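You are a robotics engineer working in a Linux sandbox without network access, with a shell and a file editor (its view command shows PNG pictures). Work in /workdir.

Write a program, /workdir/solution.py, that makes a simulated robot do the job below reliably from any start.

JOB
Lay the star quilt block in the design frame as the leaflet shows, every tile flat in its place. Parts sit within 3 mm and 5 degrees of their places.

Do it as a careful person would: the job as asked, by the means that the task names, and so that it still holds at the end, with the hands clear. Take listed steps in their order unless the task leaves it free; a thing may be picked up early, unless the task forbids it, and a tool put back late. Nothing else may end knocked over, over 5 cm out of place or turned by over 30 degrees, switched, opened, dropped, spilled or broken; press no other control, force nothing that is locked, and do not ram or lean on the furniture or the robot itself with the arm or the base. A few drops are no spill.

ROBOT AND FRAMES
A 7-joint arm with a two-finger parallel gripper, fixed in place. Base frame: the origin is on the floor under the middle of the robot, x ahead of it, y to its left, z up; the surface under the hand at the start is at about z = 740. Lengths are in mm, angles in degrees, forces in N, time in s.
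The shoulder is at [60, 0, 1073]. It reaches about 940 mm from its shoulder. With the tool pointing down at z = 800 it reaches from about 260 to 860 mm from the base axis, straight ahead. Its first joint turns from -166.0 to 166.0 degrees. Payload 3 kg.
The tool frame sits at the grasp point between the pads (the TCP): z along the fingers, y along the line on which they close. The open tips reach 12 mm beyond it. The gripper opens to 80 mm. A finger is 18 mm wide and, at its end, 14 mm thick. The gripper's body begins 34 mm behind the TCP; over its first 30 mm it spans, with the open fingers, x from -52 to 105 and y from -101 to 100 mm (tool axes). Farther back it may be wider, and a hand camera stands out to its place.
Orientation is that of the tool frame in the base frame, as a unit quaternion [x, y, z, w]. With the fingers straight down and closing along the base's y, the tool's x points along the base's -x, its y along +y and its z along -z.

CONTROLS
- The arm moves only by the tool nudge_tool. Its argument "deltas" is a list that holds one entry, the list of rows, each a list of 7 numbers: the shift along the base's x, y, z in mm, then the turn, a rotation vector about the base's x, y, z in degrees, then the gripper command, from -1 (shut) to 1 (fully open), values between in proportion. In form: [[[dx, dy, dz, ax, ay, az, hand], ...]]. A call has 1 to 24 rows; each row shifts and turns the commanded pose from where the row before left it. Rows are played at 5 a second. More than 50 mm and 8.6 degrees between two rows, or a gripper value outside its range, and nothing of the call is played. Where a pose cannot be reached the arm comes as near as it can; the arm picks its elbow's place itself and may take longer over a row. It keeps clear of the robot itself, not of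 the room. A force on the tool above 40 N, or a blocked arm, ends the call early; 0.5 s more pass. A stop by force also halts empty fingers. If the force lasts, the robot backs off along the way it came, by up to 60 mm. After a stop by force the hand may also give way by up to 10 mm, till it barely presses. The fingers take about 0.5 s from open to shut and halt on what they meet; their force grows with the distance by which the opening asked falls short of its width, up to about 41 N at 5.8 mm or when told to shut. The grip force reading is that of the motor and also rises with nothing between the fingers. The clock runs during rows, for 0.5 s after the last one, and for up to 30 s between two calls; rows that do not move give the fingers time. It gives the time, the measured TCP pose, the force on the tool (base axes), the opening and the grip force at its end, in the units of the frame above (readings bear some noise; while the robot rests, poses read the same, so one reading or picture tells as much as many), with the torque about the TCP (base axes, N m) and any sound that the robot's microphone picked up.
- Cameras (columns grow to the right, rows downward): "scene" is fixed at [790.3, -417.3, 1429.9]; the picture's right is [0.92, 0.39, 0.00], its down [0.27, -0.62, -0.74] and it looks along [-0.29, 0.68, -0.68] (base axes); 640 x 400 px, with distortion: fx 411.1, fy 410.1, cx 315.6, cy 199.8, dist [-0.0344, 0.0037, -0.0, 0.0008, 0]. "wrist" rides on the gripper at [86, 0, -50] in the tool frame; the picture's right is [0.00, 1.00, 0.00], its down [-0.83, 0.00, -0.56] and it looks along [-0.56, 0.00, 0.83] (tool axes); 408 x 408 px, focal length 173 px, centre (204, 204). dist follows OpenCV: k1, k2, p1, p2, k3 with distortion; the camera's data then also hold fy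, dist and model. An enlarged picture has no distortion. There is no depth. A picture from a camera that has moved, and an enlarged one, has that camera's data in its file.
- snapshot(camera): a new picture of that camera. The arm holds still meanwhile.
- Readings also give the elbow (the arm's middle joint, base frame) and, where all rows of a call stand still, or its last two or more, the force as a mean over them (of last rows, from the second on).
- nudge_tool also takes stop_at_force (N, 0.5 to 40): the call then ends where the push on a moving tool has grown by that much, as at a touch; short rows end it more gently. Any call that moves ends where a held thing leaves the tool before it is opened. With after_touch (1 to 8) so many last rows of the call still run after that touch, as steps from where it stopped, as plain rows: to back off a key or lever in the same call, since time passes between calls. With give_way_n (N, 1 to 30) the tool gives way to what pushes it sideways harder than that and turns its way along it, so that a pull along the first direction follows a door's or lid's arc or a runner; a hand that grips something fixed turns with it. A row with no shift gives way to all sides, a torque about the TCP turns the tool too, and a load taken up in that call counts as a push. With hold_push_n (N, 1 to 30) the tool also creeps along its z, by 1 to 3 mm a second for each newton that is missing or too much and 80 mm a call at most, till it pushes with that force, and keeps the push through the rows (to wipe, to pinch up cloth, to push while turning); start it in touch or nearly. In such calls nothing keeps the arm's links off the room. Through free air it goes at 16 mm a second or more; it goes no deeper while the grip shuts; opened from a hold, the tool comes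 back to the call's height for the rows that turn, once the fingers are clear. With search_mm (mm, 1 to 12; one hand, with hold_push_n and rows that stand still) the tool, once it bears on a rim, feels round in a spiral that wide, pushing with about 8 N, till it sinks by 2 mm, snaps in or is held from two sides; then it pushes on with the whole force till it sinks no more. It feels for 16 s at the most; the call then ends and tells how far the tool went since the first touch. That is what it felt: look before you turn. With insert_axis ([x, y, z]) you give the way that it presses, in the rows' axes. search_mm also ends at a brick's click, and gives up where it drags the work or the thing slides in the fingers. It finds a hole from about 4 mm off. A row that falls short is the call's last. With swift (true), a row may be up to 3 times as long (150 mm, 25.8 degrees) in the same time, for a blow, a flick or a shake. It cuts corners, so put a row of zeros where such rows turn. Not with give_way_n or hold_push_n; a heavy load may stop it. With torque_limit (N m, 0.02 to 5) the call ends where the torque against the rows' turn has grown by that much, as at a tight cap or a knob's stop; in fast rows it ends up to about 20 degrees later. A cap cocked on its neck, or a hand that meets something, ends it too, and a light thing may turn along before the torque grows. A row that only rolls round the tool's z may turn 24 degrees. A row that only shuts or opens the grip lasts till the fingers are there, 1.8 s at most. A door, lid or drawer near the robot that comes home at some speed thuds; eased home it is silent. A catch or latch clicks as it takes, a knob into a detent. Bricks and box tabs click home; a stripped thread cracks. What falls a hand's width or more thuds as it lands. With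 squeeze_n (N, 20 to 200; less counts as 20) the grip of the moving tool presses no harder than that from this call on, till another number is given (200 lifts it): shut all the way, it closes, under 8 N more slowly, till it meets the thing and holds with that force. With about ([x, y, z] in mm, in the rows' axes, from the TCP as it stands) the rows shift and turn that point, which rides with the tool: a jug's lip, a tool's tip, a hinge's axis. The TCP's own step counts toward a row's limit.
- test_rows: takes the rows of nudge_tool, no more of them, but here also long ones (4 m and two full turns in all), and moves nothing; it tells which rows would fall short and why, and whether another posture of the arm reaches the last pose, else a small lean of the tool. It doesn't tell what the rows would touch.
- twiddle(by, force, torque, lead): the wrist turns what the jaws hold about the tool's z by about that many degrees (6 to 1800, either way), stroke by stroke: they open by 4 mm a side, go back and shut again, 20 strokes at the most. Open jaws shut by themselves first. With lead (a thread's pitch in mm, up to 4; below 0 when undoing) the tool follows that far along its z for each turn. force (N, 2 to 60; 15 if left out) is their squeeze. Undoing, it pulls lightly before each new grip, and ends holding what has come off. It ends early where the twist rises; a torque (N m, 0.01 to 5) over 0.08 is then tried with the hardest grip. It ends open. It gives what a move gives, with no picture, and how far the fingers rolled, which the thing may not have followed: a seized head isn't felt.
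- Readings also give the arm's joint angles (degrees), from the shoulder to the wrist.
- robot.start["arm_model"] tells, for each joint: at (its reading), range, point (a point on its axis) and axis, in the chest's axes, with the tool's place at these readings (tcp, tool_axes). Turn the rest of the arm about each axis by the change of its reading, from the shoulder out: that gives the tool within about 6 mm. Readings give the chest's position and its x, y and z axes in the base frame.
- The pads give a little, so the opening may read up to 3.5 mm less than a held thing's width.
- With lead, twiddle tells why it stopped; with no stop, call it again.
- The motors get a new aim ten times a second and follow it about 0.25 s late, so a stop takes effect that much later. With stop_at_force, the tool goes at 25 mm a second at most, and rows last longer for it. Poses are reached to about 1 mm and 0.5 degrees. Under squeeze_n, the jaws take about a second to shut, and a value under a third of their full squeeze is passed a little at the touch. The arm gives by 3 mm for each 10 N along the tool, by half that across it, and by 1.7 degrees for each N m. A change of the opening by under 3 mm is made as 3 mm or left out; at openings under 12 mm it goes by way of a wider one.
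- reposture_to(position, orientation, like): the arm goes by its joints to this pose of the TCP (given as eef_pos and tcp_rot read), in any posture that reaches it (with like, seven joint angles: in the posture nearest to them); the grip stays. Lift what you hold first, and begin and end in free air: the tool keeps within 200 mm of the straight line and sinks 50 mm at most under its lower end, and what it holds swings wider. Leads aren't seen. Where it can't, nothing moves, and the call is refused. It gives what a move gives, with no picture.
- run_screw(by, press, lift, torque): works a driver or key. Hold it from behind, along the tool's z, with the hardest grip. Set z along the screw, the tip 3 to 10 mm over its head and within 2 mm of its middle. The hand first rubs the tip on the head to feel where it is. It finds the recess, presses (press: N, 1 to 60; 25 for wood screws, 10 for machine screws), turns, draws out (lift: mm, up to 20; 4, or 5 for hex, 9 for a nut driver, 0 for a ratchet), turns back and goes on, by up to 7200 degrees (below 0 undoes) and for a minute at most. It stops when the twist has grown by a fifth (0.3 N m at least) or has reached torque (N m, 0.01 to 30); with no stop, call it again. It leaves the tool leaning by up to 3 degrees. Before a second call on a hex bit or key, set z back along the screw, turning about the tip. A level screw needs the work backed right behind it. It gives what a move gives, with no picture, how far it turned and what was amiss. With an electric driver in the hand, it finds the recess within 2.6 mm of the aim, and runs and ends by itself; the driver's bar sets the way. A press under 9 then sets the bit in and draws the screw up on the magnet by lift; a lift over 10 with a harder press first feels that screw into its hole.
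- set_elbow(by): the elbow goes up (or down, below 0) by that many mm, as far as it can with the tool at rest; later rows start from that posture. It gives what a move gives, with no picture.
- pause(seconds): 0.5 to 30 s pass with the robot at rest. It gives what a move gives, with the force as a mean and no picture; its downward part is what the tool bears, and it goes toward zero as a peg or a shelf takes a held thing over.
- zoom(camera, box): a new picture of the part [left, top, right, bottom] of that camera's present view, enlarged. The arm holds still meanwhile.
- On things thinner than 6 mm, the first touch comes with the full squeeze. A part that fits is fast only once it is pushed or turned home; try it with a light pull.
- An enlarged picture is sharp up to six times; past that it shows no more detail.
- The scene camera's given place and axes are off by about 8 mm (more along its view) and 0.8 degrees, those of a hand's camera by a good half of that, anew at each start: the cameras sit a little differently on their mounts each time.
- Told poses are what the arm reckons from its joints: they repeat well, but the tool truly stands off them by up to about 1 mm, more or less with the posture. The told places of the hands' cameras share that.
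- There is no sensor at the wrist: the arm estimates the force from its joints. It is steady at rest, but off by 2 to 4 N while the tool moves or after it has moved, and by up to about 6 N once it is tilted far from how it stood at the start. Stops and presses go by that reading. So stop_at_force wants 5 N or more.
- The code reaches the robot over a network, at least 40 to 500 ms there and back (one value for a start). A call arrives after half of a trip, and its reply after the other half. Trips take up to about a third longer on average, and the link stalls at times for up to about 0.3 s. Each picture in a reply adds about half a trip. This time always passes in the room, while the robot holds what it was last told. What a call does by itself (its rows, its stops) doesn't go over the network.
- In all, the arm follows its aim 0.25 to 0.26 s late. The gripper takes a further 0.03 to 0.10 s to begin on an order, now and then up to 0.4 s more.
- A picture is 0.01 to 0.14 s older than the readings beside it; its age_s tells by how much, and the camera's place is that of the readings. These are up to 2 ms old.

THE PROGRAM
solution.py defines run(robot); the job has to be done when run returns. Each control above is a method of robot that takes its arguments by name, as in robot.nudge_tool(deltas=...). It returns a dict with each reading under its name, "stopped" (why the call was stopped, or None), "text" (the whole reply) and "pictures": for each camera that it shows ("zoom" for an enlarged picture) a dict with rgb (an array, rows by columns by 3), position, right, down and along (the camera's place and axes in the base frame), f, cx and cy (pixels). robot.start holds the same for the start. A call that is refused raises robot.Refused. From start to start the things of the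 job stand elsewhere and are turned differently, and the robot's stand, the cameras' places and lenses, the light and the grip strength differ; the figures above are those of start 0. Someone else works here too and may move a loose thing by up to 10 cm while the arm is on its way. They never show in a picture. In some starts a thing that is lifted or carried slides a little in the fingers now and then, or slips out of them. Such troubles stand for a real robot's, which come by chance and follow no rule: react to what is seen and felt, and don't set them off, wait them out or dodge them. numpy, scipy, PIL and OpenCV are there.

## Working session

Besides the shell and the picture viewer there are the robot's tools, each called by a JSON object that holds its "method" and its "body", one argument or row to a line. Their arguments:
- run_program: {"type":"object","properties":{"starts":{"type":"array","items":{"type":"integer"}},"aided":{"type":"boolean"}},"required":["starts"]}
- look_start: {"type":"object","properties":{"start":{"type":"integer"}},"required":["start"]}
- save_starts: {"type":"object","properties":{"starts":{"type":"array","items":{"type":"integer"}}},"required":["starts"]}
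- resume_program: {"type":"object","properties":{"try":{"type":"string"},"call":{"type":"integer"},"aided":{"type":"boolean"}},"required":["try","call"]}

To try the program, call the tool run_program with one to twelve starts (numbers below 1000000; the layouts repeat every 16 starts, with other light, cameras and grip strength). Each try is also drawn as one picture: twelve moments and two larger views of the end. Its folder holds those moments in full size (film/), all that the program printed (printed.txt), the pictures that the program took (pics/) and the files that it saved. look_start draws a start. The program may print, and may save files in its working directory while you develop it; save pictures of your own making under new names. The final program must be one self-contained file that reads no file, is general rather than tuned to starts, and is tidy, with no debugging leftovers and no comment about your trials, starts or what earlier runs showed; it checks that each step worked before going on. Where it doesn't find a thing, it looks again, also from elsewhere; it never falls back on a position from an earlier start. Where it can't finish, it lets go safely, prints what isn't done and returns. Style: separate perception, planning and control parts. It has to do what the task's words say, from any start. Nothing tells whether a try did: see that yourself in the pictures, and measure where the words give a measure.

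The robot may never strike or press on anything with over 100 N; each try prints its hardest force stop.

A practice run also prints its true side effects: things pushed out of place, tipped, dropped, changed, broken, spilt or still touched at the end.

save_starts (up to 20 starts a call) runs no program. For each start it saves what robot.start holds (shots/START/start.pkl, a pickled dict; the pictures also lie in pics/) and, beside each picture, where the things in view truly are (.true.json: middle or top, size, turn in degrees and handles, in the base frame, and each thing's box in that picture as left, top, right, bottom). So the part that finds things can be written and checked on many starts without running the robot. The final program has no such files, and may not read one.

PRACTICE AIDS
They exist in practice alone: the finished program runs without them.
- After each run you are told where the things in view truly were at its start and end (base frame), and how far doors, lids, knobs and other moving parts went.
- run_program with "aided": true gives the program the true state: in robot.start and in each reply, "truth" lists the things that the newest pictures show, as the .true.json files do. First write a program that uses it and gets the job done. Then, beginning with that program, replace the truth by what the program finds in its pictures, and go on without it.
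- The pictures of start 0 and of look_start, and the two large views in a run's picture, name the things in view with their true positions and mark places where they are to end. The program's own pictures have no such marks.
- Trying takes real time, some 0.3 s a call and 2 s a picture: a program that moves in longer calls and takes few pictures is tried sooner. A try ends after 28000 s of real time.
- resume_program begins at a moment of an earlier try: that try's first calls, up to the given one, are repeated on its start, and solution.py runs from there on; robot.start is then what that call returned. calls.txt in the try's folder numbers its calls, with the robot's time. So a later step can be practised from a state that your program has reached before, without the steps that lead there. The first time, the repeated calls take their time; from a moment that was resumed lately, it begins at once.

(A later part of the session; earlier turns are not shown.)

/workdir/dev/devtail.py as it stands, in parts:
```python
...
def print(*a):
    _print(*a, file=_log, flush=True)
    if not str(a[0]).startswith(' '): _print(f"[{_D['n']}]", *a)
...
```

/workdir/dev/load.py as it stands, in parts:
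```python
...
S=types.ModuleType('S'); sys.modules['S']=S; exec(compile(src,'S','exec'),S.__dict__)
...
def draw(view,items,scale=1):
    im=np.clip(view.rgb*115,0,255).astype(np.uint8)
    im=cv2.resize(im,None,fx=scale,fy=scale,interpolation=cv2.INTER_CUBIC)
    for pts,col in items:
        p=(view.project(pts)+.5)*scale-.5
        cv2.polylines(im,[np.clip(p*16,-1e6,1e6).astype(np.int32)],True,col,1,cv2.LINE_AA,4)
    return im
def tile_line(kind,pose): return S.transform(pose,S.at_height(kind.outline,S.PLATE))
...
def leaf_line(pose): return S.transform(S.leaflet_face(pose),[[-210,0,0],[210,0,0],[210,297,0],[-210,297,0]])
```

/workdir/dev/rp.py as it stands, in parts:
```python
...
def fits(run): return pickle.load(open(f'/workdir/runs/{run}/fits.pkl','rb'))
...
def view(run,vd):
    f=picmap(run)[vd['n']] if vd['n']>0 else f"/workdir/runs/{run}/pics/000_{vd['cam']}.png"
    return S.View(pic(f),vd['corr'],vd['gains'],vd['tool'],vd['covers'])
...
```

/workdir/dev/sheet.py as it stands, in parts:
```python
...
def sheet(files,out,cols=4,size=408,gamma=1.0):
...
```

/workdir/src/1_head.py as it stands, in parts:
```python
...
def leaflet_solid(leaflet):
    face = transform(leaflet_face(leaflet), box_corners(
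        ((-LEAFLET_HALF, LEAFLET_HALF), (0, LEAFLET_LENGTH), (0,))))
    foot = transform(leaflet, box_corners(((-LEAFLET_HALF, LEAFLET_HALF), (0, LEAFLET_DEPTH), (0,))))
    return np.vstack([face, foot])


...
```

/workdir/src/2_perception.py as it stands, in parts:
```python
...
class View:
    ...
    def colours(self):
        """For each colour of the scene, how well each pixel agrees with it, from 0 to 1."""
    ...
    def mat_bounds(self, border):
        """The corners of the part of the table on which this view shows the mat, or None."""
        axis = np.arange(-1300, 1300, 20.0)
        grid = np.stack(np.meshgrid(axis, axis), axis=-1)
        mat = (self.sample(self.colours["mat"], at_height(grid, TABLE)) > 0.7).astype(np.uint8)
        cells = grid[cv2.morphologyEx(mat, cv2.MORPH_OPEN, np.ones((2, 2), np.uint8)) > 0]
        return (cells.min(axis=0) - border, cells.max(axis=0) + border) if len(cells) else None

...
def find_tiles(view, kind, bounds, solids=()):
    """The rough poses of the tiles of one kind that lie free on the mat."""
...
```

{"method": "run_program", "body": {
  "starts": [17,18,19,20,21,23,24,25,26,27,29,31],
  "aided": true
}}

```text
start 17: the program ran to its end; ended at 304 s after 189 calls; force stops 0; side effects: none; picture: runs/010_start17/film.png
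truly, at the start (base frame, mm): design frame middle [546.0, 484.0, 748.0], turned -56.0 degrees; yellow square tile middle [604.0, 270.0, 751.0], turned -9.0 degrees; red triangle tile middle [383.0, 386.0, 751.0], turned 31.0 degrees; red triangle tile middle [677.0, 349.0, 751.0], turned 3.0 degrees; red triangle tile middle [454.0, 733.0, 751.0], turned -59.0 degrees; red triangle tile middle [685.0, 203.0, 751.0], turned 164.0 degrees; cream triangle tile middle [523.0, 210.0, 751.0], turned 160.0 degrees; cream triangle tile middle [231.0, 555.0, 751.0], turned 87.0 degrees; cream triangle tile middle [358.0, 646.0, 751.0], turned 9.0 degrees; cream triangle tile middle [244.0, 685.0, 751.0], turned 133.0 degrees; blue square tile middle [313.0, 763.0, 751.0], turned 24.0 degrees; blue square tile middle [836.0, 292.0, 751.0], turned 116.0 degrees; blue square tile middle [291.0, 482.0, 751.0], turned 56.0 degrees; blue square tile middle [789.0, 115.0, 751.0], turned -35.0 degrees
truly, at the end (base frame, mm): design frame middle [546.0, 484.0, 748.0], turned -56.0 degrees; yellow square tile middle [547.0, 484.0, 760.0], turned 34.0 degrees; red triangle tile middle [595.0, 518.0, 760.0], turned -56.0 degrees; red triangle tile middle [512.0, 532.0, 761.0], turned 35.0 degrees; red triangle tile middle [580.0, 435.0, 760.0], turned -146.0 degrees; red triangle tile middle [496.0, 450.0, 761.0], turned 125.0 degrees; cream triangle tile middle [513.0, 534.0, 761.0], turned -146.0 degrees; cream triangle tile middle [231.0, 555.0, 751.0], turned 87.0 degrees; cream triangle tile middle [358.0, 646.0, 751.0], turned 9.0 degrees; cream triangle tile middle [581.0, 435.0, 761.0], turned 34.0 degrees; blue square tile middle [313.0, 763.0, 751.0], turned 24.0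 degrees; blue square tile middle [836.0, 292.0, 751.0], turned 116.0 degrees; blue square tile middle [291.0, 482.0, 751.0], turned 56.0 degrees; blue square tile middle [789.0, 115.0, 751.0], turned -35.0 degrees
[165] A cream tile needs another go: it does not seem to lie flat in its place.
[172] tumbled@[169, 172] [577.62 419.42 749.71  -0.44  -1.29  34.76] sl 1.3 168 0.70 | truth off [-0.1  1.4  0.7] 0.8 tilt 0 8.7s
[188] Stopped: no cream tile is to be seen.
[189] Not done: tiles still to lay: blue, cream, blue, blue, cream, blue
[189] real time 959

start 18: the program ran to its end; ended at 1008 s after 491 calls; force stops 0; side effects: none; picture: runs/010_start18/film.png
truly, at the start (base frame, mm): design frame middle [452.0, 427.0, 748.0], turned -53.0 degrees; yellow square tile middle [510.0, 237.0, 751.0], turned 143.0 degrees; red triangle tile middle [185.0, 623.0, 751.0], turned 122.0 degrees; red triangle tile middle [755.0, 335.0, 751.0], turned 69.0 degrees; red triangle tile middle [156.0, 734.0, 751.0], turned -104.0 degrees; red triangle tile middle [532.0, 133.0, 751.0], turned 161.0 degrees; cream triangle tile middle [673.0, 381.0, 751.0], turned -147.0 degrees; cream triangle tile middle [319.0, 755.0, 751.0], turned 169.0 degrees; cream triangle tile middle [258.0, 496.0, 751.0], turned -41.0 degrees; cream triangle tile middle [61.0, 636.0, 751.0], turned 0.0 degrees; blue square tile middle [410.0, 628.0, 751.0], turned -44.0 degrees; blue square tile middle [622.0, 224.0, 751.0], turned -147.0 degrees; blue square tile middle [294.0, 345.0, 751.0], turned -127.0 degrees; blue square tile middle [762.0, 83.0, 751.0], turned -109.0 degrees
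truly, at the end (base frame, mm): design frame middle [452.0, 426.0, 748.0], turned -53.0 degrees; yellow square tile middle [452.0, 426.0, 760.0], turned 126.0 degrees; red triangle tile middle [404.0, 391.0, 760.0], turned 127.0 degrees; red triangle tile middle [416.0, 474.0, 760.0], turned 37.0 degrees; red triangle tile middle [488.0, 378.0, 760.0], turned -144.0 degrees; red triangle tile middle [499.0, 462.0, 760.0], turned -54.0 degrees; cream triangle tile middle [417.0, 474.0, 760.0], turned -143.0 degrees; cream triangle tile middle [501.0, 462.0, 761.0], turned 126.0 degrees; cream triangle tile middle [403.0, 391.0, 761.0], turned -53.0 degrees; cream triangle tile middle [489.0, 378.0, 760.0], turned 36.0 degrees; blue square tile middle [464.0, 511.0, 761.0], turned -53.0 degrees; blue square tile middle [368.0, 439.0, 761.0], turned -143.0 degrees; blue square tile middle [439.0, 342.0, 761.0], turned -143.0 degrees; blue square tile middle [536.0, 414.0, 761.0], turned -143.0 degrees
[102] A red tile needs another go: the tile slipped out of the fingers.
[110] tumbled@[107, 110] [536.27 201.81 739.8    0.33   2.3  125.66] sl 1.9 118 0.61 | truth off [ 0.3 -0.2 -0.2] 0.7 tilt 0 5.4s
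[121] SLID red [-0.16  0.03 -0.11  0.09  0.23 -3.85] hold [-0.3  -0.19 23.16]
[213] tumbled@[210, 213] [345.29 418.55 768.93 -61.32 -60.07 148.19] sl 60.0 65 0.52 | truth off [-74.1 -73.5  19.9] -64.5 tilt 0 2.4s
[213] A cream tile needs another go: the hand can't get at it.
[225] tumbled@[219, 225] None 5.9s
[225] A cream tile needs another go: it is not where it was seen.
[238] A cream tile needs another go: it is not where it was seen.
[249] A cream tile needs another go: it is not where it was seen.
[262] A cream tile needs another go: it is not where it was seen.
[271] tumbled@[266, 271] None 6.1s
[274] tumbled@[266, 271] None 5.8s
[274] A cream tile needs another go: it is not where it was seen.
[281] tumbled@[278, 281] [383.6  393.89 742.16   1.53   3.9  -52.27] sl 4.0 56 0.63 | truth off [-35.8 -98.2  -6.8] 90.7 tilt 0 4.8s
[287] A cream tile needs another go: the fingers met something on their way down.
[302] tumbled@[294, 302] [354.31 225.1  764.52  42.31 -14.31 -10.82] sl 44.6 50 0.60 | truth off [-132.  -135.9   15.5] -51.1 tilt 0 2.8s
[302] A cream tile needs another go: the hand can't get at it.
[311] tumbled@[306, 311] None 5.9s
[315] tumbled@[306, 311, 315] [383.98 431.27 788.49  20.83   8.91 -62.88] sl 21.5 63 0.64 | truth off [-35.4 -60.8  39.5] 81.3 tilt 0 8.4s
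[327] tumbled@[324, 327] [355.4  438.97 766.99 -59.78 -39.41 163.29] sl 47.3 63 0.53 | truth off [-64.  -53.1  18. ] -49.7 tilt 0 5.4s
[327] A cream tile needs another go: the hand can't get at it.
[336] tumbled@[333, 336] [223.1  335.62 750.36  15.03  69.66 -16.71] sl 71.0 57 0.51 | truth off [ -17.7 -159.2   10.4] 27.0 tilt 0 5.6s
[336] A cream tile needs another go: the hand can't get at it.
[343] tumbled@[340, 343] None 3.5s
[346] tumbled@[340, 343, 346] [245.05 345.8  765.31  33.92  17.88 -28.44] sl 37.9 45 0.58 | truth off [   4.3 -149.    25.3] 18.1 tilt 0 7.5s
[346] A cream tile needs another go: the hand can't get at it.
[353] tumbled@[350, 353] None 5.8s
[356] tumbled@[350, 353, 356] None 12.7s
[360] tumbled@[350, 353, 356, 360] None 22.9s
[360] A cream tile needs another go: it is not where it was seen.
[454] A blue tile needs another go: it is not where it was seen.
[491] The star quilt block is laid.
[491] real time 2696

start 19: the program ran to its end; ended at 400 s after 289 calls; force stops 0; side effects: none; picture: runs/010_start19/film.png
truly, at the start (base frame, mm): design frame middle [453.0, 437.0, 748.0], turned -122.0 degrees; yellow square tile middle [348.0, 292.0, 751.0], turned 51.0 degrees; red triangle tile middle [141.0, 455.0, 751.0], turned -36.0 degrees; red triangle tile middle [505.0, 218.0, 751.0], turned 178.0 degrees; red triangle tile middle [46.0, 771.0, 751.0], turned -153.0 degrees; red triangle tile middle [548.0, 62.0, 751.0], turned -160.0 degrees; cream triangle tile middle [717.0, 366.0, 751.0], turned 89.0 degrees; cream triangle tile middle [291.0, 723.0, 751.0], turned 135.0 degrees; cream triangle tile middle [142.0, 674.0, 751.0], turned 22.0 degrees; cream triangle tile middle [-2.0, 667.0, 751.0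], turned 92.0 degrees; blue square tile middle [355.0, 624.0, 751.0], turned 130.0 degrees; blue square tile middle [272.0, 340.0, 751.0], turned 126.0 degrees; blue square tile middle [243.0, 501.0, 751.0], turned 174.0 degrees; blue square tile middle [664.0, 102.0, 751.0], turned -160.0 degrees
truly, at the end (base frame, mm): design frame middle [453.0, 437.0, 748.0], turned -122.0 degrees; yellow square tile middle [453.0, 437.0, 760.0], turned 58.0 degrees; red triangle tile middle [402.0, 468.0, 760.0], turned 58.0 degrees; red triangle tile middle [421.0, 386.0, 760.0], turned 148.0 degrees; red triangle tile middle [504.0, 405.0, 760.0], turned -122.0 degrees; red triangle tile middle [484.0, 488.0, 760.0], turned -32.0 degrees; cream triangle tile middle [504.0, 405.0, 761.0], turned 58.0 degrees; cream triangle tile middle [483.0, 488.0, 761.0], turned 148.0 degrees; cream triangle tile middle [421.0, 385.0, 760.0], turned -32.0 degrees; cream triangle tile middle [401.0, 468.0, 761.0], turned -121.0 degrees; blue square tile middle [371.0, 417.0, 761.0], turned 148.0 degrees; blue square tile middle [536.0, 456.0, 761.0], turned 148.0 degrees; blue square tile middle [433.0, 519.0, 761.0], turned 148.0 degrees; blue square tile middle [473.0, 354.0, 761.0], turned -121.0 degrees
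[289] The star quilt block is laid.
[289] real time 1362

start 20: the program ran to its end; ended at 414 s after 299 calls; force stops 0; side effects: none; picture: runs/010_start20/film.png
truly, at the start (base frame, mm): design frame middle [594.0, 468.0, 748.0], turned -135.0 degrees; yellow square tile middle [853.0, 159.0, 751.0], turned 49.0 degrees; red triangle tile middle [318.0, 736.0, 751.0], turned 72.0 degrees; red triangle tile middle [678.0, 268.0, 751.0], turned -126.0 degrees; red triangle tile middle [236.0, 818.0, 751.0], turned -21.0 degrees; red triangle tile middle [737.0, 359.0, 751.0], turned -98.0 degrees; cream triangle tile middle [523.0, 266.0, 751.0], turned -14.0 degrees; cream triangle tile middle [442.0, 379.0, 751.0], turned 53.0 degrees; cream triangle tile middle [253.0, 657.0, 751.0], turned 152.0 degrees; cream triangle tile middle [133.0, 738.0, 751.0], turned 128.0 degrees; blue square tile middle [457.0, 724.0, 751.0], turned 64.0 degrees; blue square tile middle [835.0, 317.0, 751.0], turned 100.0 degrees; blue square tile middle [337.0, 505.0, 751.0], turned 47.0 degrees; blue square tile middle [732.0, 170.0, 751.0], turned 67.0 degrees
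truly, at the end (base frame, mm): design frame middle [594.0, 468.0, 748.0], turned -135.0 degrees; yellow square tile middle [594.0, 468.0, 761.0], turned 45.0 degrees; red triangle tile middle [552.0, 510.0, 760.0], turned 45.0 degrees; red triangle tile middle [552.0, 426.0, 760.0], turned 135.0 degrees; red triangle tile middle [637.0, 511.0, 761.0], turned -45.0 degrees; red triangle tile middle [636.0, 426.0, 760.0], turned -135.0 degrees; cream triangle tile middle [637.0, 511.0, 760.0], turned 135.0 degrees; cream triangle tile middle [551.0, 426.0, 761.0], turned -45.0 degrees; cream triangle tile middle [637.0, 426.0, 761.0], turned 45.0 degrees; cream triangle tile middle [550.0, 511.0, 760.0], turned -135.0 degrees; blue square tile middle [509.0, 469.0, 761.0], turned 45.0 degrees; blue square tile middle [593.0, 383.0, 761.0], turned 45.0 degrees; blue square tile middle [679.0, 468.0, 761.0], turned 45.0 degrees; blue square tile middle [594.0, 553.0, 761.0], turned 45.0 degrees
[299] The star quilt block is laid.
[299] real time 1341

start 21: the program ran to its end; ended at 331 s after 318 calls; force stops 0; side effects: none; picture: runs/010_start21/film.png
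truly, at the start (base frame, mm): design frame middle [572.0, 533.0, 748.0], turned 30.0 degrees; yellow square tile middle [736.0, 431.0, 751.0], turned 35.0 degrees; red triangle tile middle [407.0, 424.0, 751.0], turned 179.0 degrees; red triangle tile middle [795.0, 157.0, 751.0], turned 112.0 degrees; red triangle tile middle [318.0, 705.0, 751.0], turned 109.0 degrees; red triangle tile middle [926.0, 113.0, 751.0], turned 25.0 degrees; cream triangle tile middle [704.0, 208.0, 751.0], turned 81.0 degrees; cream triangle tile middle [410.0, 650.0, 751.0], turned -106.0 degrees; cream triangle tile middle [483.0, 356.0, 751.0], turned 140.0 degrees; cream triangle tile middle [188.0, 708.0, 751.0], turned -57.0 degrees; blue square tile middle [457.0, 738.0, 751.0], turned 134.0 degrees; blue square tile middle [780.0, 282.0, 751.0], turned 121.0 degrees; blue square tile middle [296.0, 514.0, 751.0], turned 170.0 degrees; blue square tile middle [663.0, 304.0, 751.0], turned 149.0 degrees
truly, at the end (base frame, mm): design frame middle [572.0, 533.0, 748.0], turned 29.0 degrees; yellow square tile middle [571.0, 533.0, 760.0], turned 29.0 degrees; red triangle tile middle [602.0, 481.0, 760.0], turned -151.0 degrees; red triangle tile middle [520.0, 504.0, 760.0], turned 119.0 degrees; red triangle tile middle [543.0, 585.0, 760.0], turned 30.0 degrees; red triangle tile middle [623.0, 563.0, 761.0], turned -61.0 degrees; cream triangle tile middle [601.0, 481.0, 760.0], turned 29.0 degrees; cream triangle tile middle [543.0, 586.0, 761.0], turned -151.0 degrees; cream triangle tile middle [625.0, 563.0, 761.0], turned 119.0 degrees; cream triangle tile middle [520.0, 505.0, 761.0], turned -61.0 degrees; blue square tile middle [489.0, 556.0, 761.0], turned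 119.0 degrees; blue square tile middle [549.0, 452.0, 761.0], turned 119.0 degrees; blue square tile middle [595.0, 615.0, 761.0], turned -60.0 degrees; blue square tile middle [653.0, 510.0, 761.0], turned 120.0 degrees
[318] The star quilt block is laid.
[318] real time 1141

start 23: the program ran to its end; ended at 321 s after 299 calls; force stops 0; side effects: none; picture: runs/010_start23/film.png
truly, at the start (base frame, mm): design frame middle [711.0, 146.0, 748.0], turned -90.0 degrees; yellow square tile middle [675.0, -36.0, 751.0], turned 61.0 degrees; red triangle tile middle [517.0, 262.0, 751.0], turned 26.0 degrees; red triangle tile middle [703.0, -208.0, 751.0], turned -96.0 degrees; red triangle tile middle [604.0, 572.0, 751.0], turned -121.0 degrees; red triangle tile middle [613.0, -210.0, 751.0], turned -23.0 degrees; cream triangle tile middle [527.0, 100.0, 751.0], turned 47.0 degrees; cream triangle tile middle [852.0, 305.0, 751.0], turned -13.0 degrees; cream triangle tile middle [817.0, 420.0, 751.0], turned 89.0 degrees; cream triangle tile middle [649.0, 464.0, 751.0], turned 150.0 degrees; blue square tile middle [691.0, 323.0, 751.0], turned -115.0 degrees; blue square tile middle [825.0, -139.0, 751.0], turned 77.0 degrees; blue square tile middle [549.0, 449.0, 751.0], turned 100.0 degrees; blue square tile middle [797.0, -28.0, 751.0], turned -50.0 degrees
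truly, at the end (base frame, mm): design frame middle [711.0, 146.0, 748.0], turned -90.0 degrees; yellow square tile middle [712.0, 146.0, 760.0], turned 90.0 degrees; red triangle tile middle [652.0, 146.0, 761.0], turned 89.0 degrees; red triangle tile middle [771.0, 146.0, 760.0], turned -90.0 degrees; red triangle tile middle [711.0, 86.0, 760.0], turned 180.0 degrees; red triangle tile middle [711.0, 205.0, 761.0], turned -1.0 degrees; cream triangle tile middle [772.0, 145.0, 761.0], turned 89.0 degrees; cream triangle tile middle [652.0, 147.0, 761.0], turned -90.0 degrees; cream triangle tile middle [711.0, 85.0, 760.0], turned -1.0 degrees; cream triangle tile middle [712.0, 207.0, 761.0], turned 180.0 degrees; blue square tile middle [651.0, 87.0, 761.0], turned -90.0 degrees; blue square tile middle [772.0, 205.0, 760.0], turned 89.0 degrees; blue square tile middle [770.0, 85.0, 761.0], turned 90.0 degrees; blue square tile middle [652.0, 206.0, 761.0], turned -91.0 degrees
[75] MOVED@75 from [510. 246.] [502.7  171.15 739.2   -0.01   0.21  19.08] 0.3s
[77] MOVED@77 from [503. 171.] [502.35 147.57 739.58  -0.33   0.24  15.59] 0.2s
[299] The star quilt block is laid.
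[299] real time 1157

start 24: the program ran to its end; ended at 325 s after 306 calls; force stops 0; side effects: none; picture: runs/010_start24/film.png
truly, at the start (base frame, mm): design frame middle [458.0, 552.0, 748.0], turned -44.0 degrees; yellow square tile middle [549.0, 392.0, 751.0], turned -58.0 degrees; red triangle tile middle [239.0, 504.0, 751.0], turned 37.0 degrees; red triangle tile middle [658.0, 494.0, 751.0], turned -83.0 degrees; red triangle tile middle [206.0, 751.0, 751.0], turned -165.0 degrees; red triangle tile middle [617.0, 255.0, 751.0], turned -111.0 degrees; cream triangle tile middle [328.0, 429.0, 751.0], turned 95.0 degrees; cream triangle tile middle [386.0, 726.0, 751.0], turned -170.0 degrees; cream triangle tile middle [327.0, 832.0, 751.0], turned 50.0 degrees; cream triangle tile middle [61.0, 773.0, 751.0], turned 55.0 degrees; blue square tile middle [268.0, 644.0, 751.0], turned -135.0 degrees; blue square tile middle [484.0, 237.0, 751.0], turned 43.0 degrees; blue square tile middle [137.0, 625.0, 751.0], turned -78.0 degrees; blue square tile middle [781.0, 244.0, 751.0], turned 81.0 degrees
truly, at the end (base frame, mm): design frame middle [458.0, 552.0, 748.0], turned -44.0 degrees; yellow square tile middle [458.0, 552.0, 760.0], turned -44.0 degrees; red triangle tile middle [415.0, 592.0, 761.0], turned 46.0 degrees; red triangle tile middle [499.0, 595.0, 761.0], turned -43.0 degrees; red triangle tile middle [417.0, 508.0, 760.0], turned 136.0 degrees; red triangle tile middle [501.0, 510.0, 760.0], turned -134.0 degrees; cream triangle tile middle [417.0, 508.0, 761.0], turned -44.0 degrees; cream triangle tile middle [414.0, 594.0, 761.0], turned -134.0 degrees; cream triangle tile middle [502.0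, 510.0, 761.0], turned 46.0 degrees; cream triangle tile middle [501.0, 595.0, 760.0], turned 136.0 degrees; blue square tile middle [460.0, 466.0, 761.0], turned -134.0 degrees; blue square tile middle [543.0, 554.0, 761.0], turned 46.0 degrees; blue square tile middle [457.0, 637.0, 761.0], turned -44.0 degrees; blue square tile middle [373.0, 550.0, 761.0], turned 46.0 degrees
[188] A cream tile needs another go: the tile slipped out of the fingers.
[306] The star quilt block is laid.
[306] real time 1141

start 25: the program ran to its end; ended at 337 s after 328 calls; force stops 0; side effects: none; picture: runs/010_start25/film.png
truly, at the start (base frame, mm): design frame middle [527.0, 456.0, 748.0], turned -45.0 degrees; yellow square tile middle [650.0, 273.0, 751.0], turned 105.0 degrees; red triangle tile middle [264.0, 481.0, 751.0], turned -149.0 degrees; red triangle tile middle [556.0, 193.0, 751.0], turned 147.0 degrees; red triangle tile middle [329.0, 656.0, 751.0], turned -166.0 degrees; red triangle tile middle [710.0, 87.0, 751.0], turned 106.0 degrees; cream triangle tile middle [498.0, 257.0, 751.0], turned 153.0 degrees; cream triangle tile middle [437.0, 700.0, 751.0], turned 70.0 degrees; cream triangle tile middle [396.0, 369.0, 751.0], turned -48.0 degrees; cream triangle tile middle [129.0, 679.0, 751.0], turned 151.0 degrees; blue square tile middle [229.0, 596.0, 751.0], turned 27.0 degrees; blue square tile middle [808.0, 251.0, 751.0], turned -99.0 degrees; blue square tile middle [189.0, 772.0, 751.0], turned 57.0 degrees; blue square tile middle [714.0, 368.0, 751.0], turned -4.0 degrees
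truly, at the end (base frame, mm): design frame middle [527.0, 456.0, 748.0], turned -45.0 degrees; yellow square tile middle [528.0, 456.0, 760.0], turned 135.0 degrees; red triangle tile middle [569.0, 499.0, 760.0], turned -45.0 degrees; red triangle tile middle [486.0, 499.0, 760.0], turned 44.0 degrees; red triangle tile middle [569.0, 413.0, 760.0], turned -135.0 degrees; red triangle tile middle [485.0, 414.0, 760.0], turned 135.0 degrees; cream triangle tile middle [484.0, 499.0, 760.0], turned -135.0 degrees; cream triangle tile middle [569.0, 413.0, 760.0], turned 45.0 degrees; cream triangle tile middle [484.0, 414.0, 760.0], turned -45.0 degrees; cream triangle tile middle [570.0, 499.0, 761.0], turned 135.0 degrees; blue square tile middle [612.0, 456.0, 761.0], turned 45.0 degrees; blue square tile middle [527.0, 541.0, 761.0], turned -135.0 degrees; blue square tile middle [443.0, 456.0, 761.0], turned 45.0 degrees; blue square tile middle [526.0, 371.0, 761.0], turned -45.0 degrees
[126] SLID cream [-0.36 -0.57 -1.2  -1.    0.42  3.27] hold [ 0.37  0.2  22.89]
[186] SLID cream [ 3.44 -4.36  2.81 10.6  -1.41 -1.82] hold [ 0.89 -5.22 18.92]
[199] SLID cream [-1.52  3.85  0.06 14.13 16.84  7.1 ] hold [-1.05 -1.64 18.19]
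[205] A cream tile needs another go: the hand can't bring it to its place as it is held.
[212] tumbled@[209, 212] [427.46 310.31 741.48  -2.05   1.11 -42.48] sl 2.3 188 0.83 | truth off [-0.3  0.5  1.5] -1.5 tilt 0 8.2s
[328] The star quilt block is laid.
[328] real time 1201

start 26: the program ran to its end; ended at 313 s after 297 calls; force stops 0; side effects: none; picture: runs/010_start26/film.png
truly, at the start (base frame, mm): design frame middle [593.0, 422.0, 748.0], turned -63.0 degrees; yellow square tile middle [877.0, 304.0, 751.0], turned -129.0 degrees; red triangle tile middle [413.0, 526.0, 751.0], turned 166.0 degrees; red triangle tile middle [715.0, 246.0, 751.0], turned 13.0 degrees; red triangle tile middle [299.0, 484.0, 751.0], turned 49.0 degrees; red triangle tile middle [817.0, 20.0, 751.0], turned -104.0 degrees; cream triangle tile middle [676.0, 127.0, 751.0], turned 80.0 degrees; cream triangle tile middle [314.0, 599.0, 751.0], turned 111.0 degrees; cream triangle tile middle [428.0, 720.0, 751.0], turned -61.0 degrees; cream triangle tile middle [140.0, 665.0, 751.0], turned -91.0 degrees; blue square tile middle [427.0, 301.0, 751.0], turned -166.0 degrees; blue square tile middle [787.0, 181.0, 751.0], turned -34.0 degrees; blue square tile middle [337.0, 782.0, 751.0], turned -10.0 degrees; blue square tile middle [545.0, 212.0, 751.0], turned -125.0 degrees
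truly, at the end (base frame, mm): design frame middle [593.0, 422.0, 748.0], turned -63.0 degrees; yellow square tile middle [593.0, 421.0, 760.0], turned -153.0 degrees; red triangle tile middle [540.0, 394.0, 760.0], turned 117.0 degrees; red triangle tile middle [566.0, 474.0, 760.0], turned 27.0 degrees; red triangle tile middle [645.0, 449.0, 760.0], turned -63.0 degrees; red triangle tile middle [620.0, 369.0, 760.0], turned -153.0 degrees; cream triangle tile middle [647.0, 449.0, 761.0], turned 117.0 degrees; cream triangle tile middle [621.0, 368.0, 760.0], turned 27.0 degrees; cream triangle tile middle [540.0, 394.0, 761.0], turned -63.0 degrees; cream triangle tile middle [566.0, 475.0, 761.0], turned -153.0 degrees; blue square tile middle [619.0, 502.0, 761.0], turned -153.0 degrees; blue square tile middle [567.0, 340.0, 761.0], turned -63.0 degrees; blue square tile middle [512.0, 448.0, 761.0], turned -63.0 degrees; blue square tile middle [674.0, 395.0, 761.0], turned -153.0 degrees
[24] SLID yellow [-0.11  0.16 -1.02 -0.28  0.04 -1.61] hold [-9.91  0.08 24.32]
[297] The star quilt block is laid.
[297] real time 1153

start 27: the program ran to its end; ended at 362 s after 334 calls; force stops 0; side effects: none; picture: runs/010_start27/film.png
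truly, at the start (base frame, mm): design frame middle [456.0, 389.0, 748.0], turned -46.0 degrees; yellow square tile middle [597.0, 161.0, 751.0], turned 48.0 degrees; red triangle tile middle [256.0, 332.0, 751.0], turned 18.0 degrees; red triangle tile middle [653.0, 307.0, 751.0], turned -15.0 degrees; red triangle tile middle [116.0, 598.0, 751.0], turned 77.0 degrees; red triangle tile middle [644.0, 0.0, 751.0], turned 88.0 degrees; cream triangle tile middle [494.0, 129.0, 751.0], turned -99.0 degrees; cream triangle tile middle [408.0, 622.0, 751.0], turned -127.0 degrees; cream triangle tile middle [5.0, 582.0, 751.0], turned -129.0 degrees; cream triangle tile middle [197.0, 461.0, 751.0], turned 105.0 degrees; blue square tile middle [284.0, 530.0, 751.0], turned 17.0 degrees; blue square tile middle [717.0, 186.0, 751.0], turned -50.0 degrees; blue square tile middle [318.0, 692.0, 751.0], turned -173.0 degrees; blue square tile middle [779.0, 115.0, 751.0], turned -93.0 degrees
truly, at the end (base frame, mm): design frame middle [456.0, 389.0, 748.0], turned -46.0 degrees; yellow square tile middle [456.0, 388.0, 760.0], turned 44.0 degrees; red triangle tile middle [498.0, 346.0, 760.0], turned -136.0 degrees; red triangle tile middle [415.0, 431.0, 761.0], turned 44.0 degrees; red triangle tile middle [413.0, 348.0, 760.0], turned 134.0 degrees; red triangle tile middle [499.0, 430.0, 761.0], turned -46.0 degrees; cream triangle tile middle [500.0, 431.0, 761.0], turned 134.0 degrees; cream triangle tile middle [415.0, 432.0, 761.0], turned -136.0 degrees; cream triangle tile middle [413.0, 347.0, 761.0], turned -46.0 degrees; cream triangle tile middle [498.0, 346.0, 760.0], turned 43.0 degrees; blue square tile middle [541.0, 386.0, 761.0], turned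 44.0 degrees; blue square tile middle [371.0, 391.0, 761.0], turned -46.0 degrees; blue square tile middle [459.0, 473.0, 761.0], turned -136.0 degrees; blue square tile middle [454.0, 304.0, 761.0], turned -136.0 degrees; leaflet middle [707.0, 512.0, 873.0], turned -48.0 degrees
[24] SLID yellow [ 0.05  0.1  -0.43  0.05 -0.15 -4.42] hold [-0.1   0.51 21.68]
[108] SLID red [-0.52 -0.3  -5.34 -1.95  0.26 -1.72] hold [-0.34  0.33 27.53]
[139] A cream tile needs another go: it does not seem to lie flat in its place.
[146] tumbled@[143, 146] [ 413.51  448.65  750.94    1.25   -1.74 -137.43] sl 1.7 172 0.78 | truth off [-1.8 -0.6  1.9] -1.4 tilt 0 8.2s
[256] A blue tile needs another go: the tile slipped out of the fingers.
[334] The star quilt block is laid.
[334] real time 1249

start 29: the program ran to its end; ended at 339 s after 301 calls; force stops 0; side effects: none; picture: runs/010_start29/film.png
truly, at the start (base frame, mm): design frame middle [398.0, 432.0, 748.0], turned -39.0 degrees; yellow square tile middle [569.0, 283.0, 751.0], turned 32.0 degrees; red triangle tile middle [225.0, 271.0, 751.0], turned -135.0 degrees; red triangle tile middle [711.0, 184.0, 751.0], turned 93.0 degrees; red triangle tile middle [201.0, 711.0, 751.0], turned 13.0 degrees; red triangle tile middle [529.0, 28.0, 751.0], turned -55.0 degrees; cream triangle tile middle [530.0, 158.0, 751.0], turned 59.0 degrees; cream triangle tile middle [279.0, 559.0, 751.0], turned 114.0 degrees; cream triangle tile middle [74.0, 500.0, 751.0], turned -42.0 degrees; cream triangle tile middle [28.0, 732.0, 751.0], turned 43.0 degrees; blue square tile middle [330.0, 193.0, 751.0], turned -113.0 degrees; blue square tile middle [472.0, 235.0, 751.0], turned 162.0 degrees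; blue square tile middle [158.0, 613.0, 751.0], turned 171.0 degrees; blue square tile middle [661.0, -49.0, 751.0], turned 121.0 degrees; leaflet middle [546.0, 633.0, 873.0], turned -47.0 degrees
truly, at the end (base frame, mm): design frame middle [398.0, 432.0, 748.0], turned -39.0 degrees; yellow square tile middle [397.0, 431.0, 760.0], turned 51.0 degrees; red triangle tile middle [359.0, 386.0, 760.0], turned 140.0 degrees; red triangle tile middle [351.0, 469.0, 761.0], turned 51.0 degrees; red triangle tile middle [444.0, 394.0, 760.0], turned -129.0 degrees; red triangle tile middle [435.0, 478.0, 761.0], turned -39.0 degrees; cream triangle tile middle [359.0, 385.0, 761.0], turned -40.0 degrees; cream triangle tile middle [444.0, 394.0, 761.0], turned 51.0 degrees; cream triangle tile middle [351.0, 470.0, 761.0], turned -129.0 degrees; cream triangle tile middle [436.0, 479.0, 761.0], turned 141.0 degrees; blue square tile middle [483.0, 441.0, 761.0], turned -129.0 degrees; blue square tile middle [389.0, 517.0, 761.0], turned 141.0 degrees; blue square tile middle [313.0, 423.0, 761.0], turned 141.0 degrees; blue square tile middle [406.0, 347.0, 761.0], turned 141.0 degrees; leaflet middle [546.0, 633.0, 873.0], turned -47.0 degrees
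[115] A cream tile needs another go: the hand can't get at it.
[178] A cream tile needs another go: the hand can't get at it.
[301] The star quilt block is laid.
[301] real time 1220

start 31: the program ran to its end; ended at 337 s after 310 calls; force stops 0; side effects: none; picture: runs/010_start31/film.png
truly, at the start (base frame, mm): design frame middle [522.0, 527.0, 748.0], turned -46.0 degrees; yellow square tile middle [692.0, 446.0, 751.0], turned -32.0 degrees; red triangle tile middle [326.0, 594.0, 751.0], turned -148.0 degrees; red triangle tile middle [584.0, 213.0, 751.0], turned -78.0 degrees; red triangle tile middle [168.0, 803.0, 751.0], turned -114.0 degrees; red triangle tile middle [719.0, 125.0, 751.0], turned 47.0 degrees; cream triangle tile middle [634.0, 331.0, 751.0], turned -58.0 degrees; cream triangle tile middle [455.0, 723.0, 751.0], turned 80.0 degrees; cream triangle tile middle [287.0, 729.0, 751.0], turned -109.0 degrees; cream triangle tile middle [189.0, 650.0, 751.0], turned -79.0 degrees; blue square tile middle [472.0, 330.0, 751.0], turned 71.0 degrees; blue square tile middle [736.0, 347.0, 751.0], turned 41.0 degrees; blue square tile middle [337.0, 807.0, 751.0], turned 127.0 degrees; blue square tile middle [785.0, 227.0, 751.0], turned 78.0 degrees
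truly, at the end (base frame, mm): design frame middle [522.0, 527.0, 748.0], turned -46.0 degrees; yellow square tile middle [522.0, 526.0, 760.0], turned -46.0 degrees; red triangle tile middle [564.0, 483.0, 760.0], turned -136.0 degrees; red triangle tile middle [565.0, 569.0, 761.0], turned -46.0 degrees; red triangle tile middle [480.0, 485.0, 760.0], turned 135.0 degrees; red triangle tile middle [480.0, 569.0, 761.0], turned 44.0 degrees; cream triangle tile middle [566.0, 569.0, 761.0], turned 134.0 degrees; cream triangle tile middle [565.0, 483.0, 761.0], turned 44.0 degrees; cream triangle tile middle [480.0, 570.0, 761.0], turned -136.0 degrees; cream triangle tile middle [480.0, 485.0, 760.0], turned -45.0 degrees; blue square tile middle [607.0, 526.0, 761.0], turned 44.0 degrees; blue square tile middle [438.0, 527.0, 761.0], turned 45.0 degrees; blue square tile middle [521.0, 441.0, 761.0], turned 44.0 degrees; blue square tile middle [523.0, 612.0, 761.0], turned 45.0 degrees
[310] The star quilt block is laid.
[310] real time 1140
```

```bash
cd /workdir; for s in 17 18 29; do echo == $s; grep "tiles@" runs/010_start$s/log.txt | cut -c1-200 | awk 'NR<=3 || (NR%3==0)' | head -16; done; cat > dev/an10.py <<'E'
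from rp import *
import sys
ims=[]
for run,lo,hi in [('010_start17',173,181),('010_start18',195,208)]:
    for e in fits(run):
        if e['what']!='tiles' or not lo<=e['view']['n']<=hi: continue
        v=view(run,e['view']); b=v.mat_bounds(40)
        P=S.find_tiles(v,S.CREAM,b,[S.leaflet_solid(e['leaflet'])]) if b else []
        print(run,e['view']['n'],len(P),e['view']['gains'])
        ims.append(draw(v,[*[(tile_line(S.CREAM,p),(255,0,255)) for p in P],(leaf_line(e['leaflet']),(255,255,0))],2))
        ims.append((np.dstack([v.colours['cream'],v.colours['mat']*.5+.5*v.colours['cream'],v.colours['cream']])*255).astype(np.uint8))
sheet(ims[:16],'/tmp/a.png',4,500)
E
cd dev; python3 an10.py
```

```text
== 17
   tiles@12 r(378,368) r(432,736) r(666,338) b(290,480) b(310,762) 2.6s
   tiles@13 r(378,368) r(432,736) r(666,338) b(290,480) b(310,762) 2.6s
   tiles@15 r(378,368) r(432,736) r(666,338) b(290,480) b(310,762) y(604,274) r(702,218) b(838,300) 2.7s
   tiles@75 r(378,368) b(290,480) b(310,762) r(702,218) b(838,300) c(538,218) 2.7s
   tiles@135 b(290,480) b(310,762) b(838,300) 2.5s
   tiles@140 b(290,480) b(310,762) b(838,300) b(792,118) 2.5s
   tiles@144 b(290,480) b(310,762) b(838,300) b(792,118) 2.8s
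   tiles@173 b(290,480) b(310,762) b(838,300) b(792,118) 2.8s
   tiles@178 b(290,480) b(310,762) b(838,300) b(792,118) 2.5s
   tiles@182 b(290,480) b(310,762) b(838,300) b(792,118) 2.7s
   tiles@187 b(290,480) b(310,762) b(838,300) b(792,118) 2.5s
== 18
   tiles@12 y(506,240) r(142,746) r(198,618) r(760,322) r(546,142) c(672,402) c(320,764) c(42,622) b(408,628) b(294,342) 2.6s
   tiles@13 y(506,240) r(142,746) r(198,618) r(760,322) r(546,142) c(672,402) c(320,764) c(42,622) b(408,628) b(294,342) 2.6s
   tiles@33 r(142,746) r(198,618) r(760,322) r(546,142) c(672,402) c(320,764) c(42,622) b(408,628) b(294,342) b(620,222) 2.8s
   tiles@93 r(546,142) c(672,402) c(320,764) c(42,622) b(408,628) b(294,342) b(620,222) 2.9s
   tiles@165 c(672,402) c(42,622) b(408,628) b(294,342) b(620,222) 2.9s
   tiles@207 b(408,628) b(294,342) b(620,222) 2.7s
   tiles@228 b(408,628) b(294,342) b(620,222) c(345,419)!! 2.6s
   tiles@252 b(408,628) b(294,342) b(620,222) c(345,419)!! 2.6s
   tiles@289 b(408,628) b(294,342) b(620,222) c(345,419)!! c(385,395)!! 2.5s
   tiles@328 b(408,628) b(294,342) b(620,222) c(345,419)!! c(385,395)!! c(354,225)!! c(355,439)!! c(242,488) 2.6s
   tiles@361 b(408,628) b(294,342) b(620,222) c(385,395)!! c(223,336)!!! c(242,488) 2.6s
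   tiles@423 b(294,342) c(385,395)!! c(223,336)!!! 2.5s
   tiles@455 c(385,395)!! c(223,336)!!! b(762,84) 2.7s
== 29
   tiles@12 y(570,282) r(514,32) r(726,174) r(226,286) c(536,140) c(58,496) b(664,-48) b(474,236) b(332,192) 3.0s
   tiles@13 y(570,282) r(514,32) r(726,174) r(226,286) c(536,140) c(58,496) b(664,-48) b(474,236) b(332,192) 3.0s
   tiles@33 r(514,32) r(726,174) r(226,286) c(536,140) c(58,496) b(664,-48) b(474,236) b(332,192) 2.7s
   tiles@93 c(536,140) c(58,496) b(664,-48) b(474,236) b(332,192) c(290,546) b(156,606) 2.8s
   tiles@116 c(536,140) c(58,496) b(664,-48) b(474,236) b(332,192) c(290,546) b(156,606) c(364,710)! 2.9s
   tiles@178 b(664,-48) b(474,236) b(332,192) b(156,606) c(364,710)! 2.4s
   tiles@182 b(664,-48) b(474,236) b(332,192) b(156,606) c(364,710)!! c(28,712) 2.6s
   tiles@245 b(474,236) b(332,192) c(364,710)!! 2.6s
010_start17 173 0 [0.01 0.01 0.01]
010_start17 175 0 [0.01 0.01 0.01]
010_start17 176 0 [0.01 0.01 0.01]
010_start17 178 0 [0.01 0.01 0.01]
010_start17 179 0 [0.01 0.01 0.01]
010_start17 181 0 [0.01 0.01 0.01]
010_start18 205 0 [0.01 0.01 0.01]
010_start18 207 0 [0.01 0.01 0.01]
```

View /tmp/a.png

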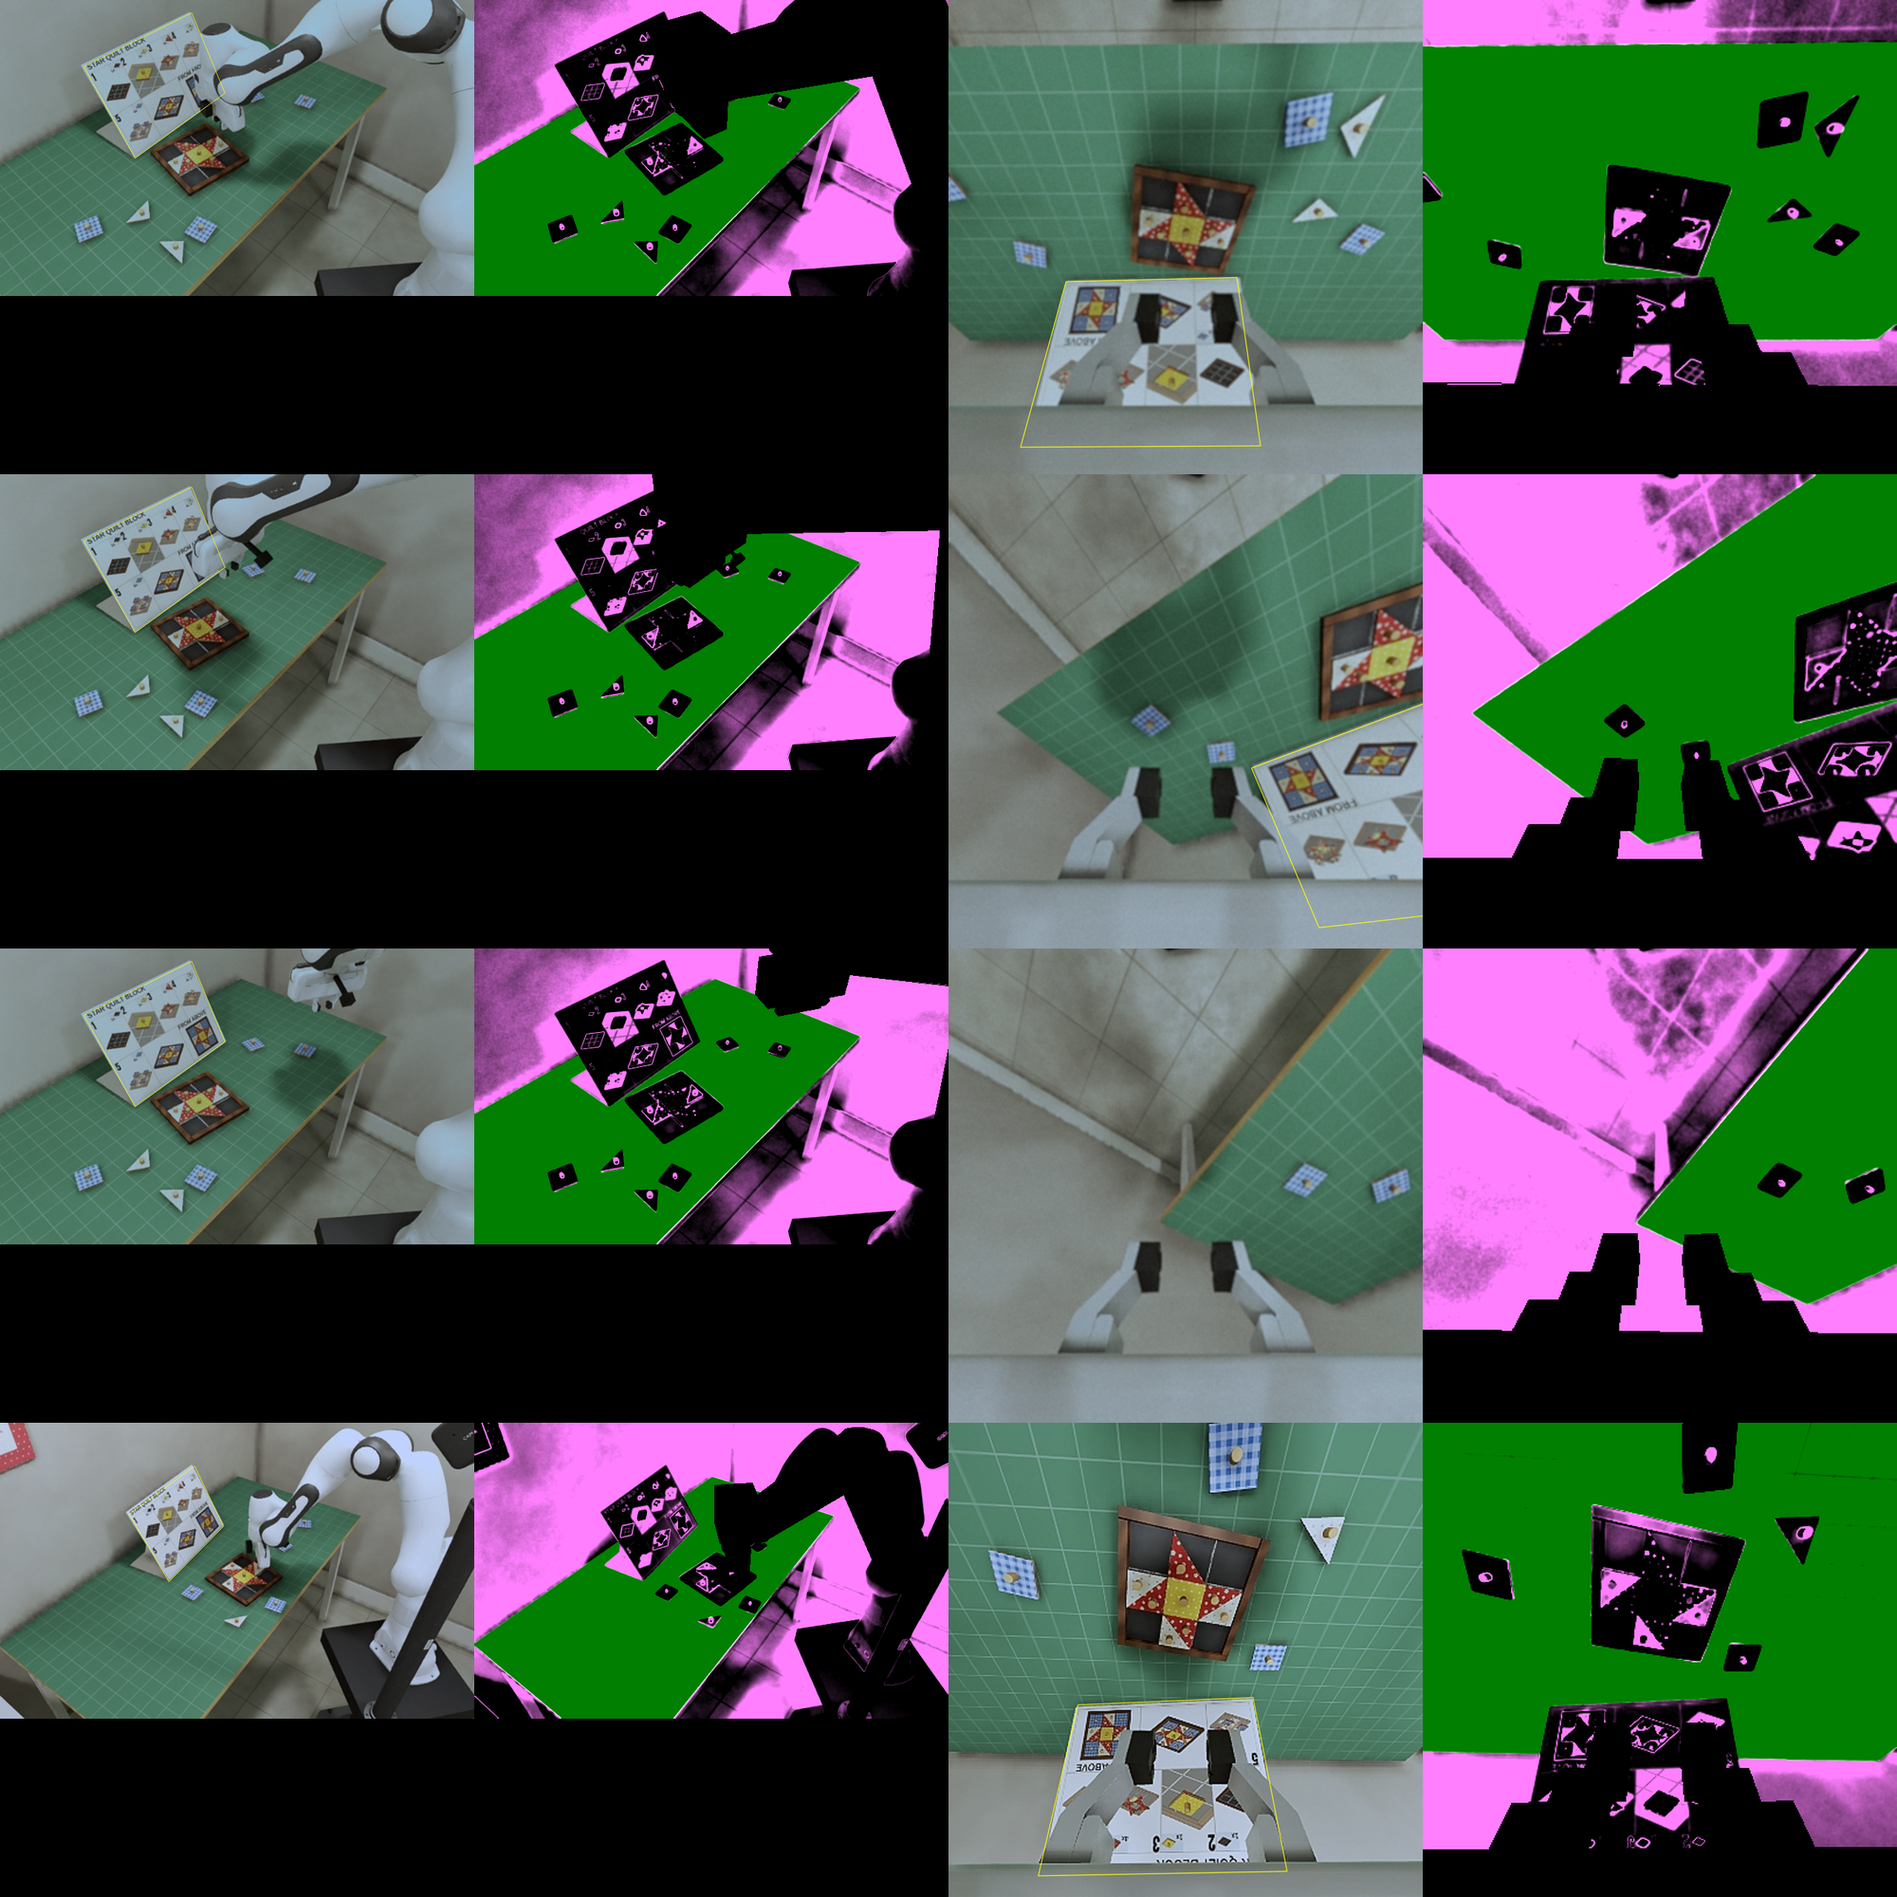

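{"method": "save_starts", "body": {
  "starts": [100,101,102,103,104,105,106,107,108,109,110,111,112,113,114,115,116,117,118,119]
}}

```text
shots/100: start.pkl, pics/000_scene.true.json, pics/000_wrist.true.json
shots/101: start.pkl, pics/000_scene.true.json, pics/000_wrist.true.json
shots/102: start.pkl, pics/000_scene.true.json, pics/000_wrist.true.json
shots/103: start.pkl, pics/000_scene.true.json, pics/000_wrist.true.json
shots/104: start.pkl, pics/000_scene.true.json, pics/000_wrist.true.json
shots/105: start.pkl, pics/000_scene.true.json, pics/000_wrist.true.json
shots/106: start.pkl, pics/000_scene.true.json, pics/000_wrist.true.json
shots/107: start.pkl, pics/000_scene.true.json, pics/000_wrist.true.json
shots/108: start.pkl, pics/000_scene.true.json, pics/000_wrist.true.json
shots/109: start.pkl, pics/000_scene.true.json, pics/000_wrist.true.json
shots/110: start.pkl, pics/000_scene.true.json, pics/000_wrist.true.json
shots/111: start.pkl, pics/000_scene.true.json, pics/000_wrist.true.json
shots/112: start.pkl, pics/000_scene.true.json, pics/000_wrist.true.json
shots/113: start.pkl, pics/000_scene.true.json, pics/000_wrist.true.json
shots/114: start.pkl, pics/000_scene.true.json, pics/000_wrist.true.json
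shots/115: start.pkl, pics/000_scene.true.json, pics/000_wrist.true.json
shots/116: start.pkl, pics/000_scene.true.json, pics/000_wrist.true.json
shots/117: start.pkl, pics/000_scene.true.json, pics/000_wrist.true.json
shots/118: start.pkl, pics/000_scene.true.json, pics/000_wrist.true.json
shots/119: start.pkl, pics/000_scene.true.json, pics/000_wrist.true.json
```

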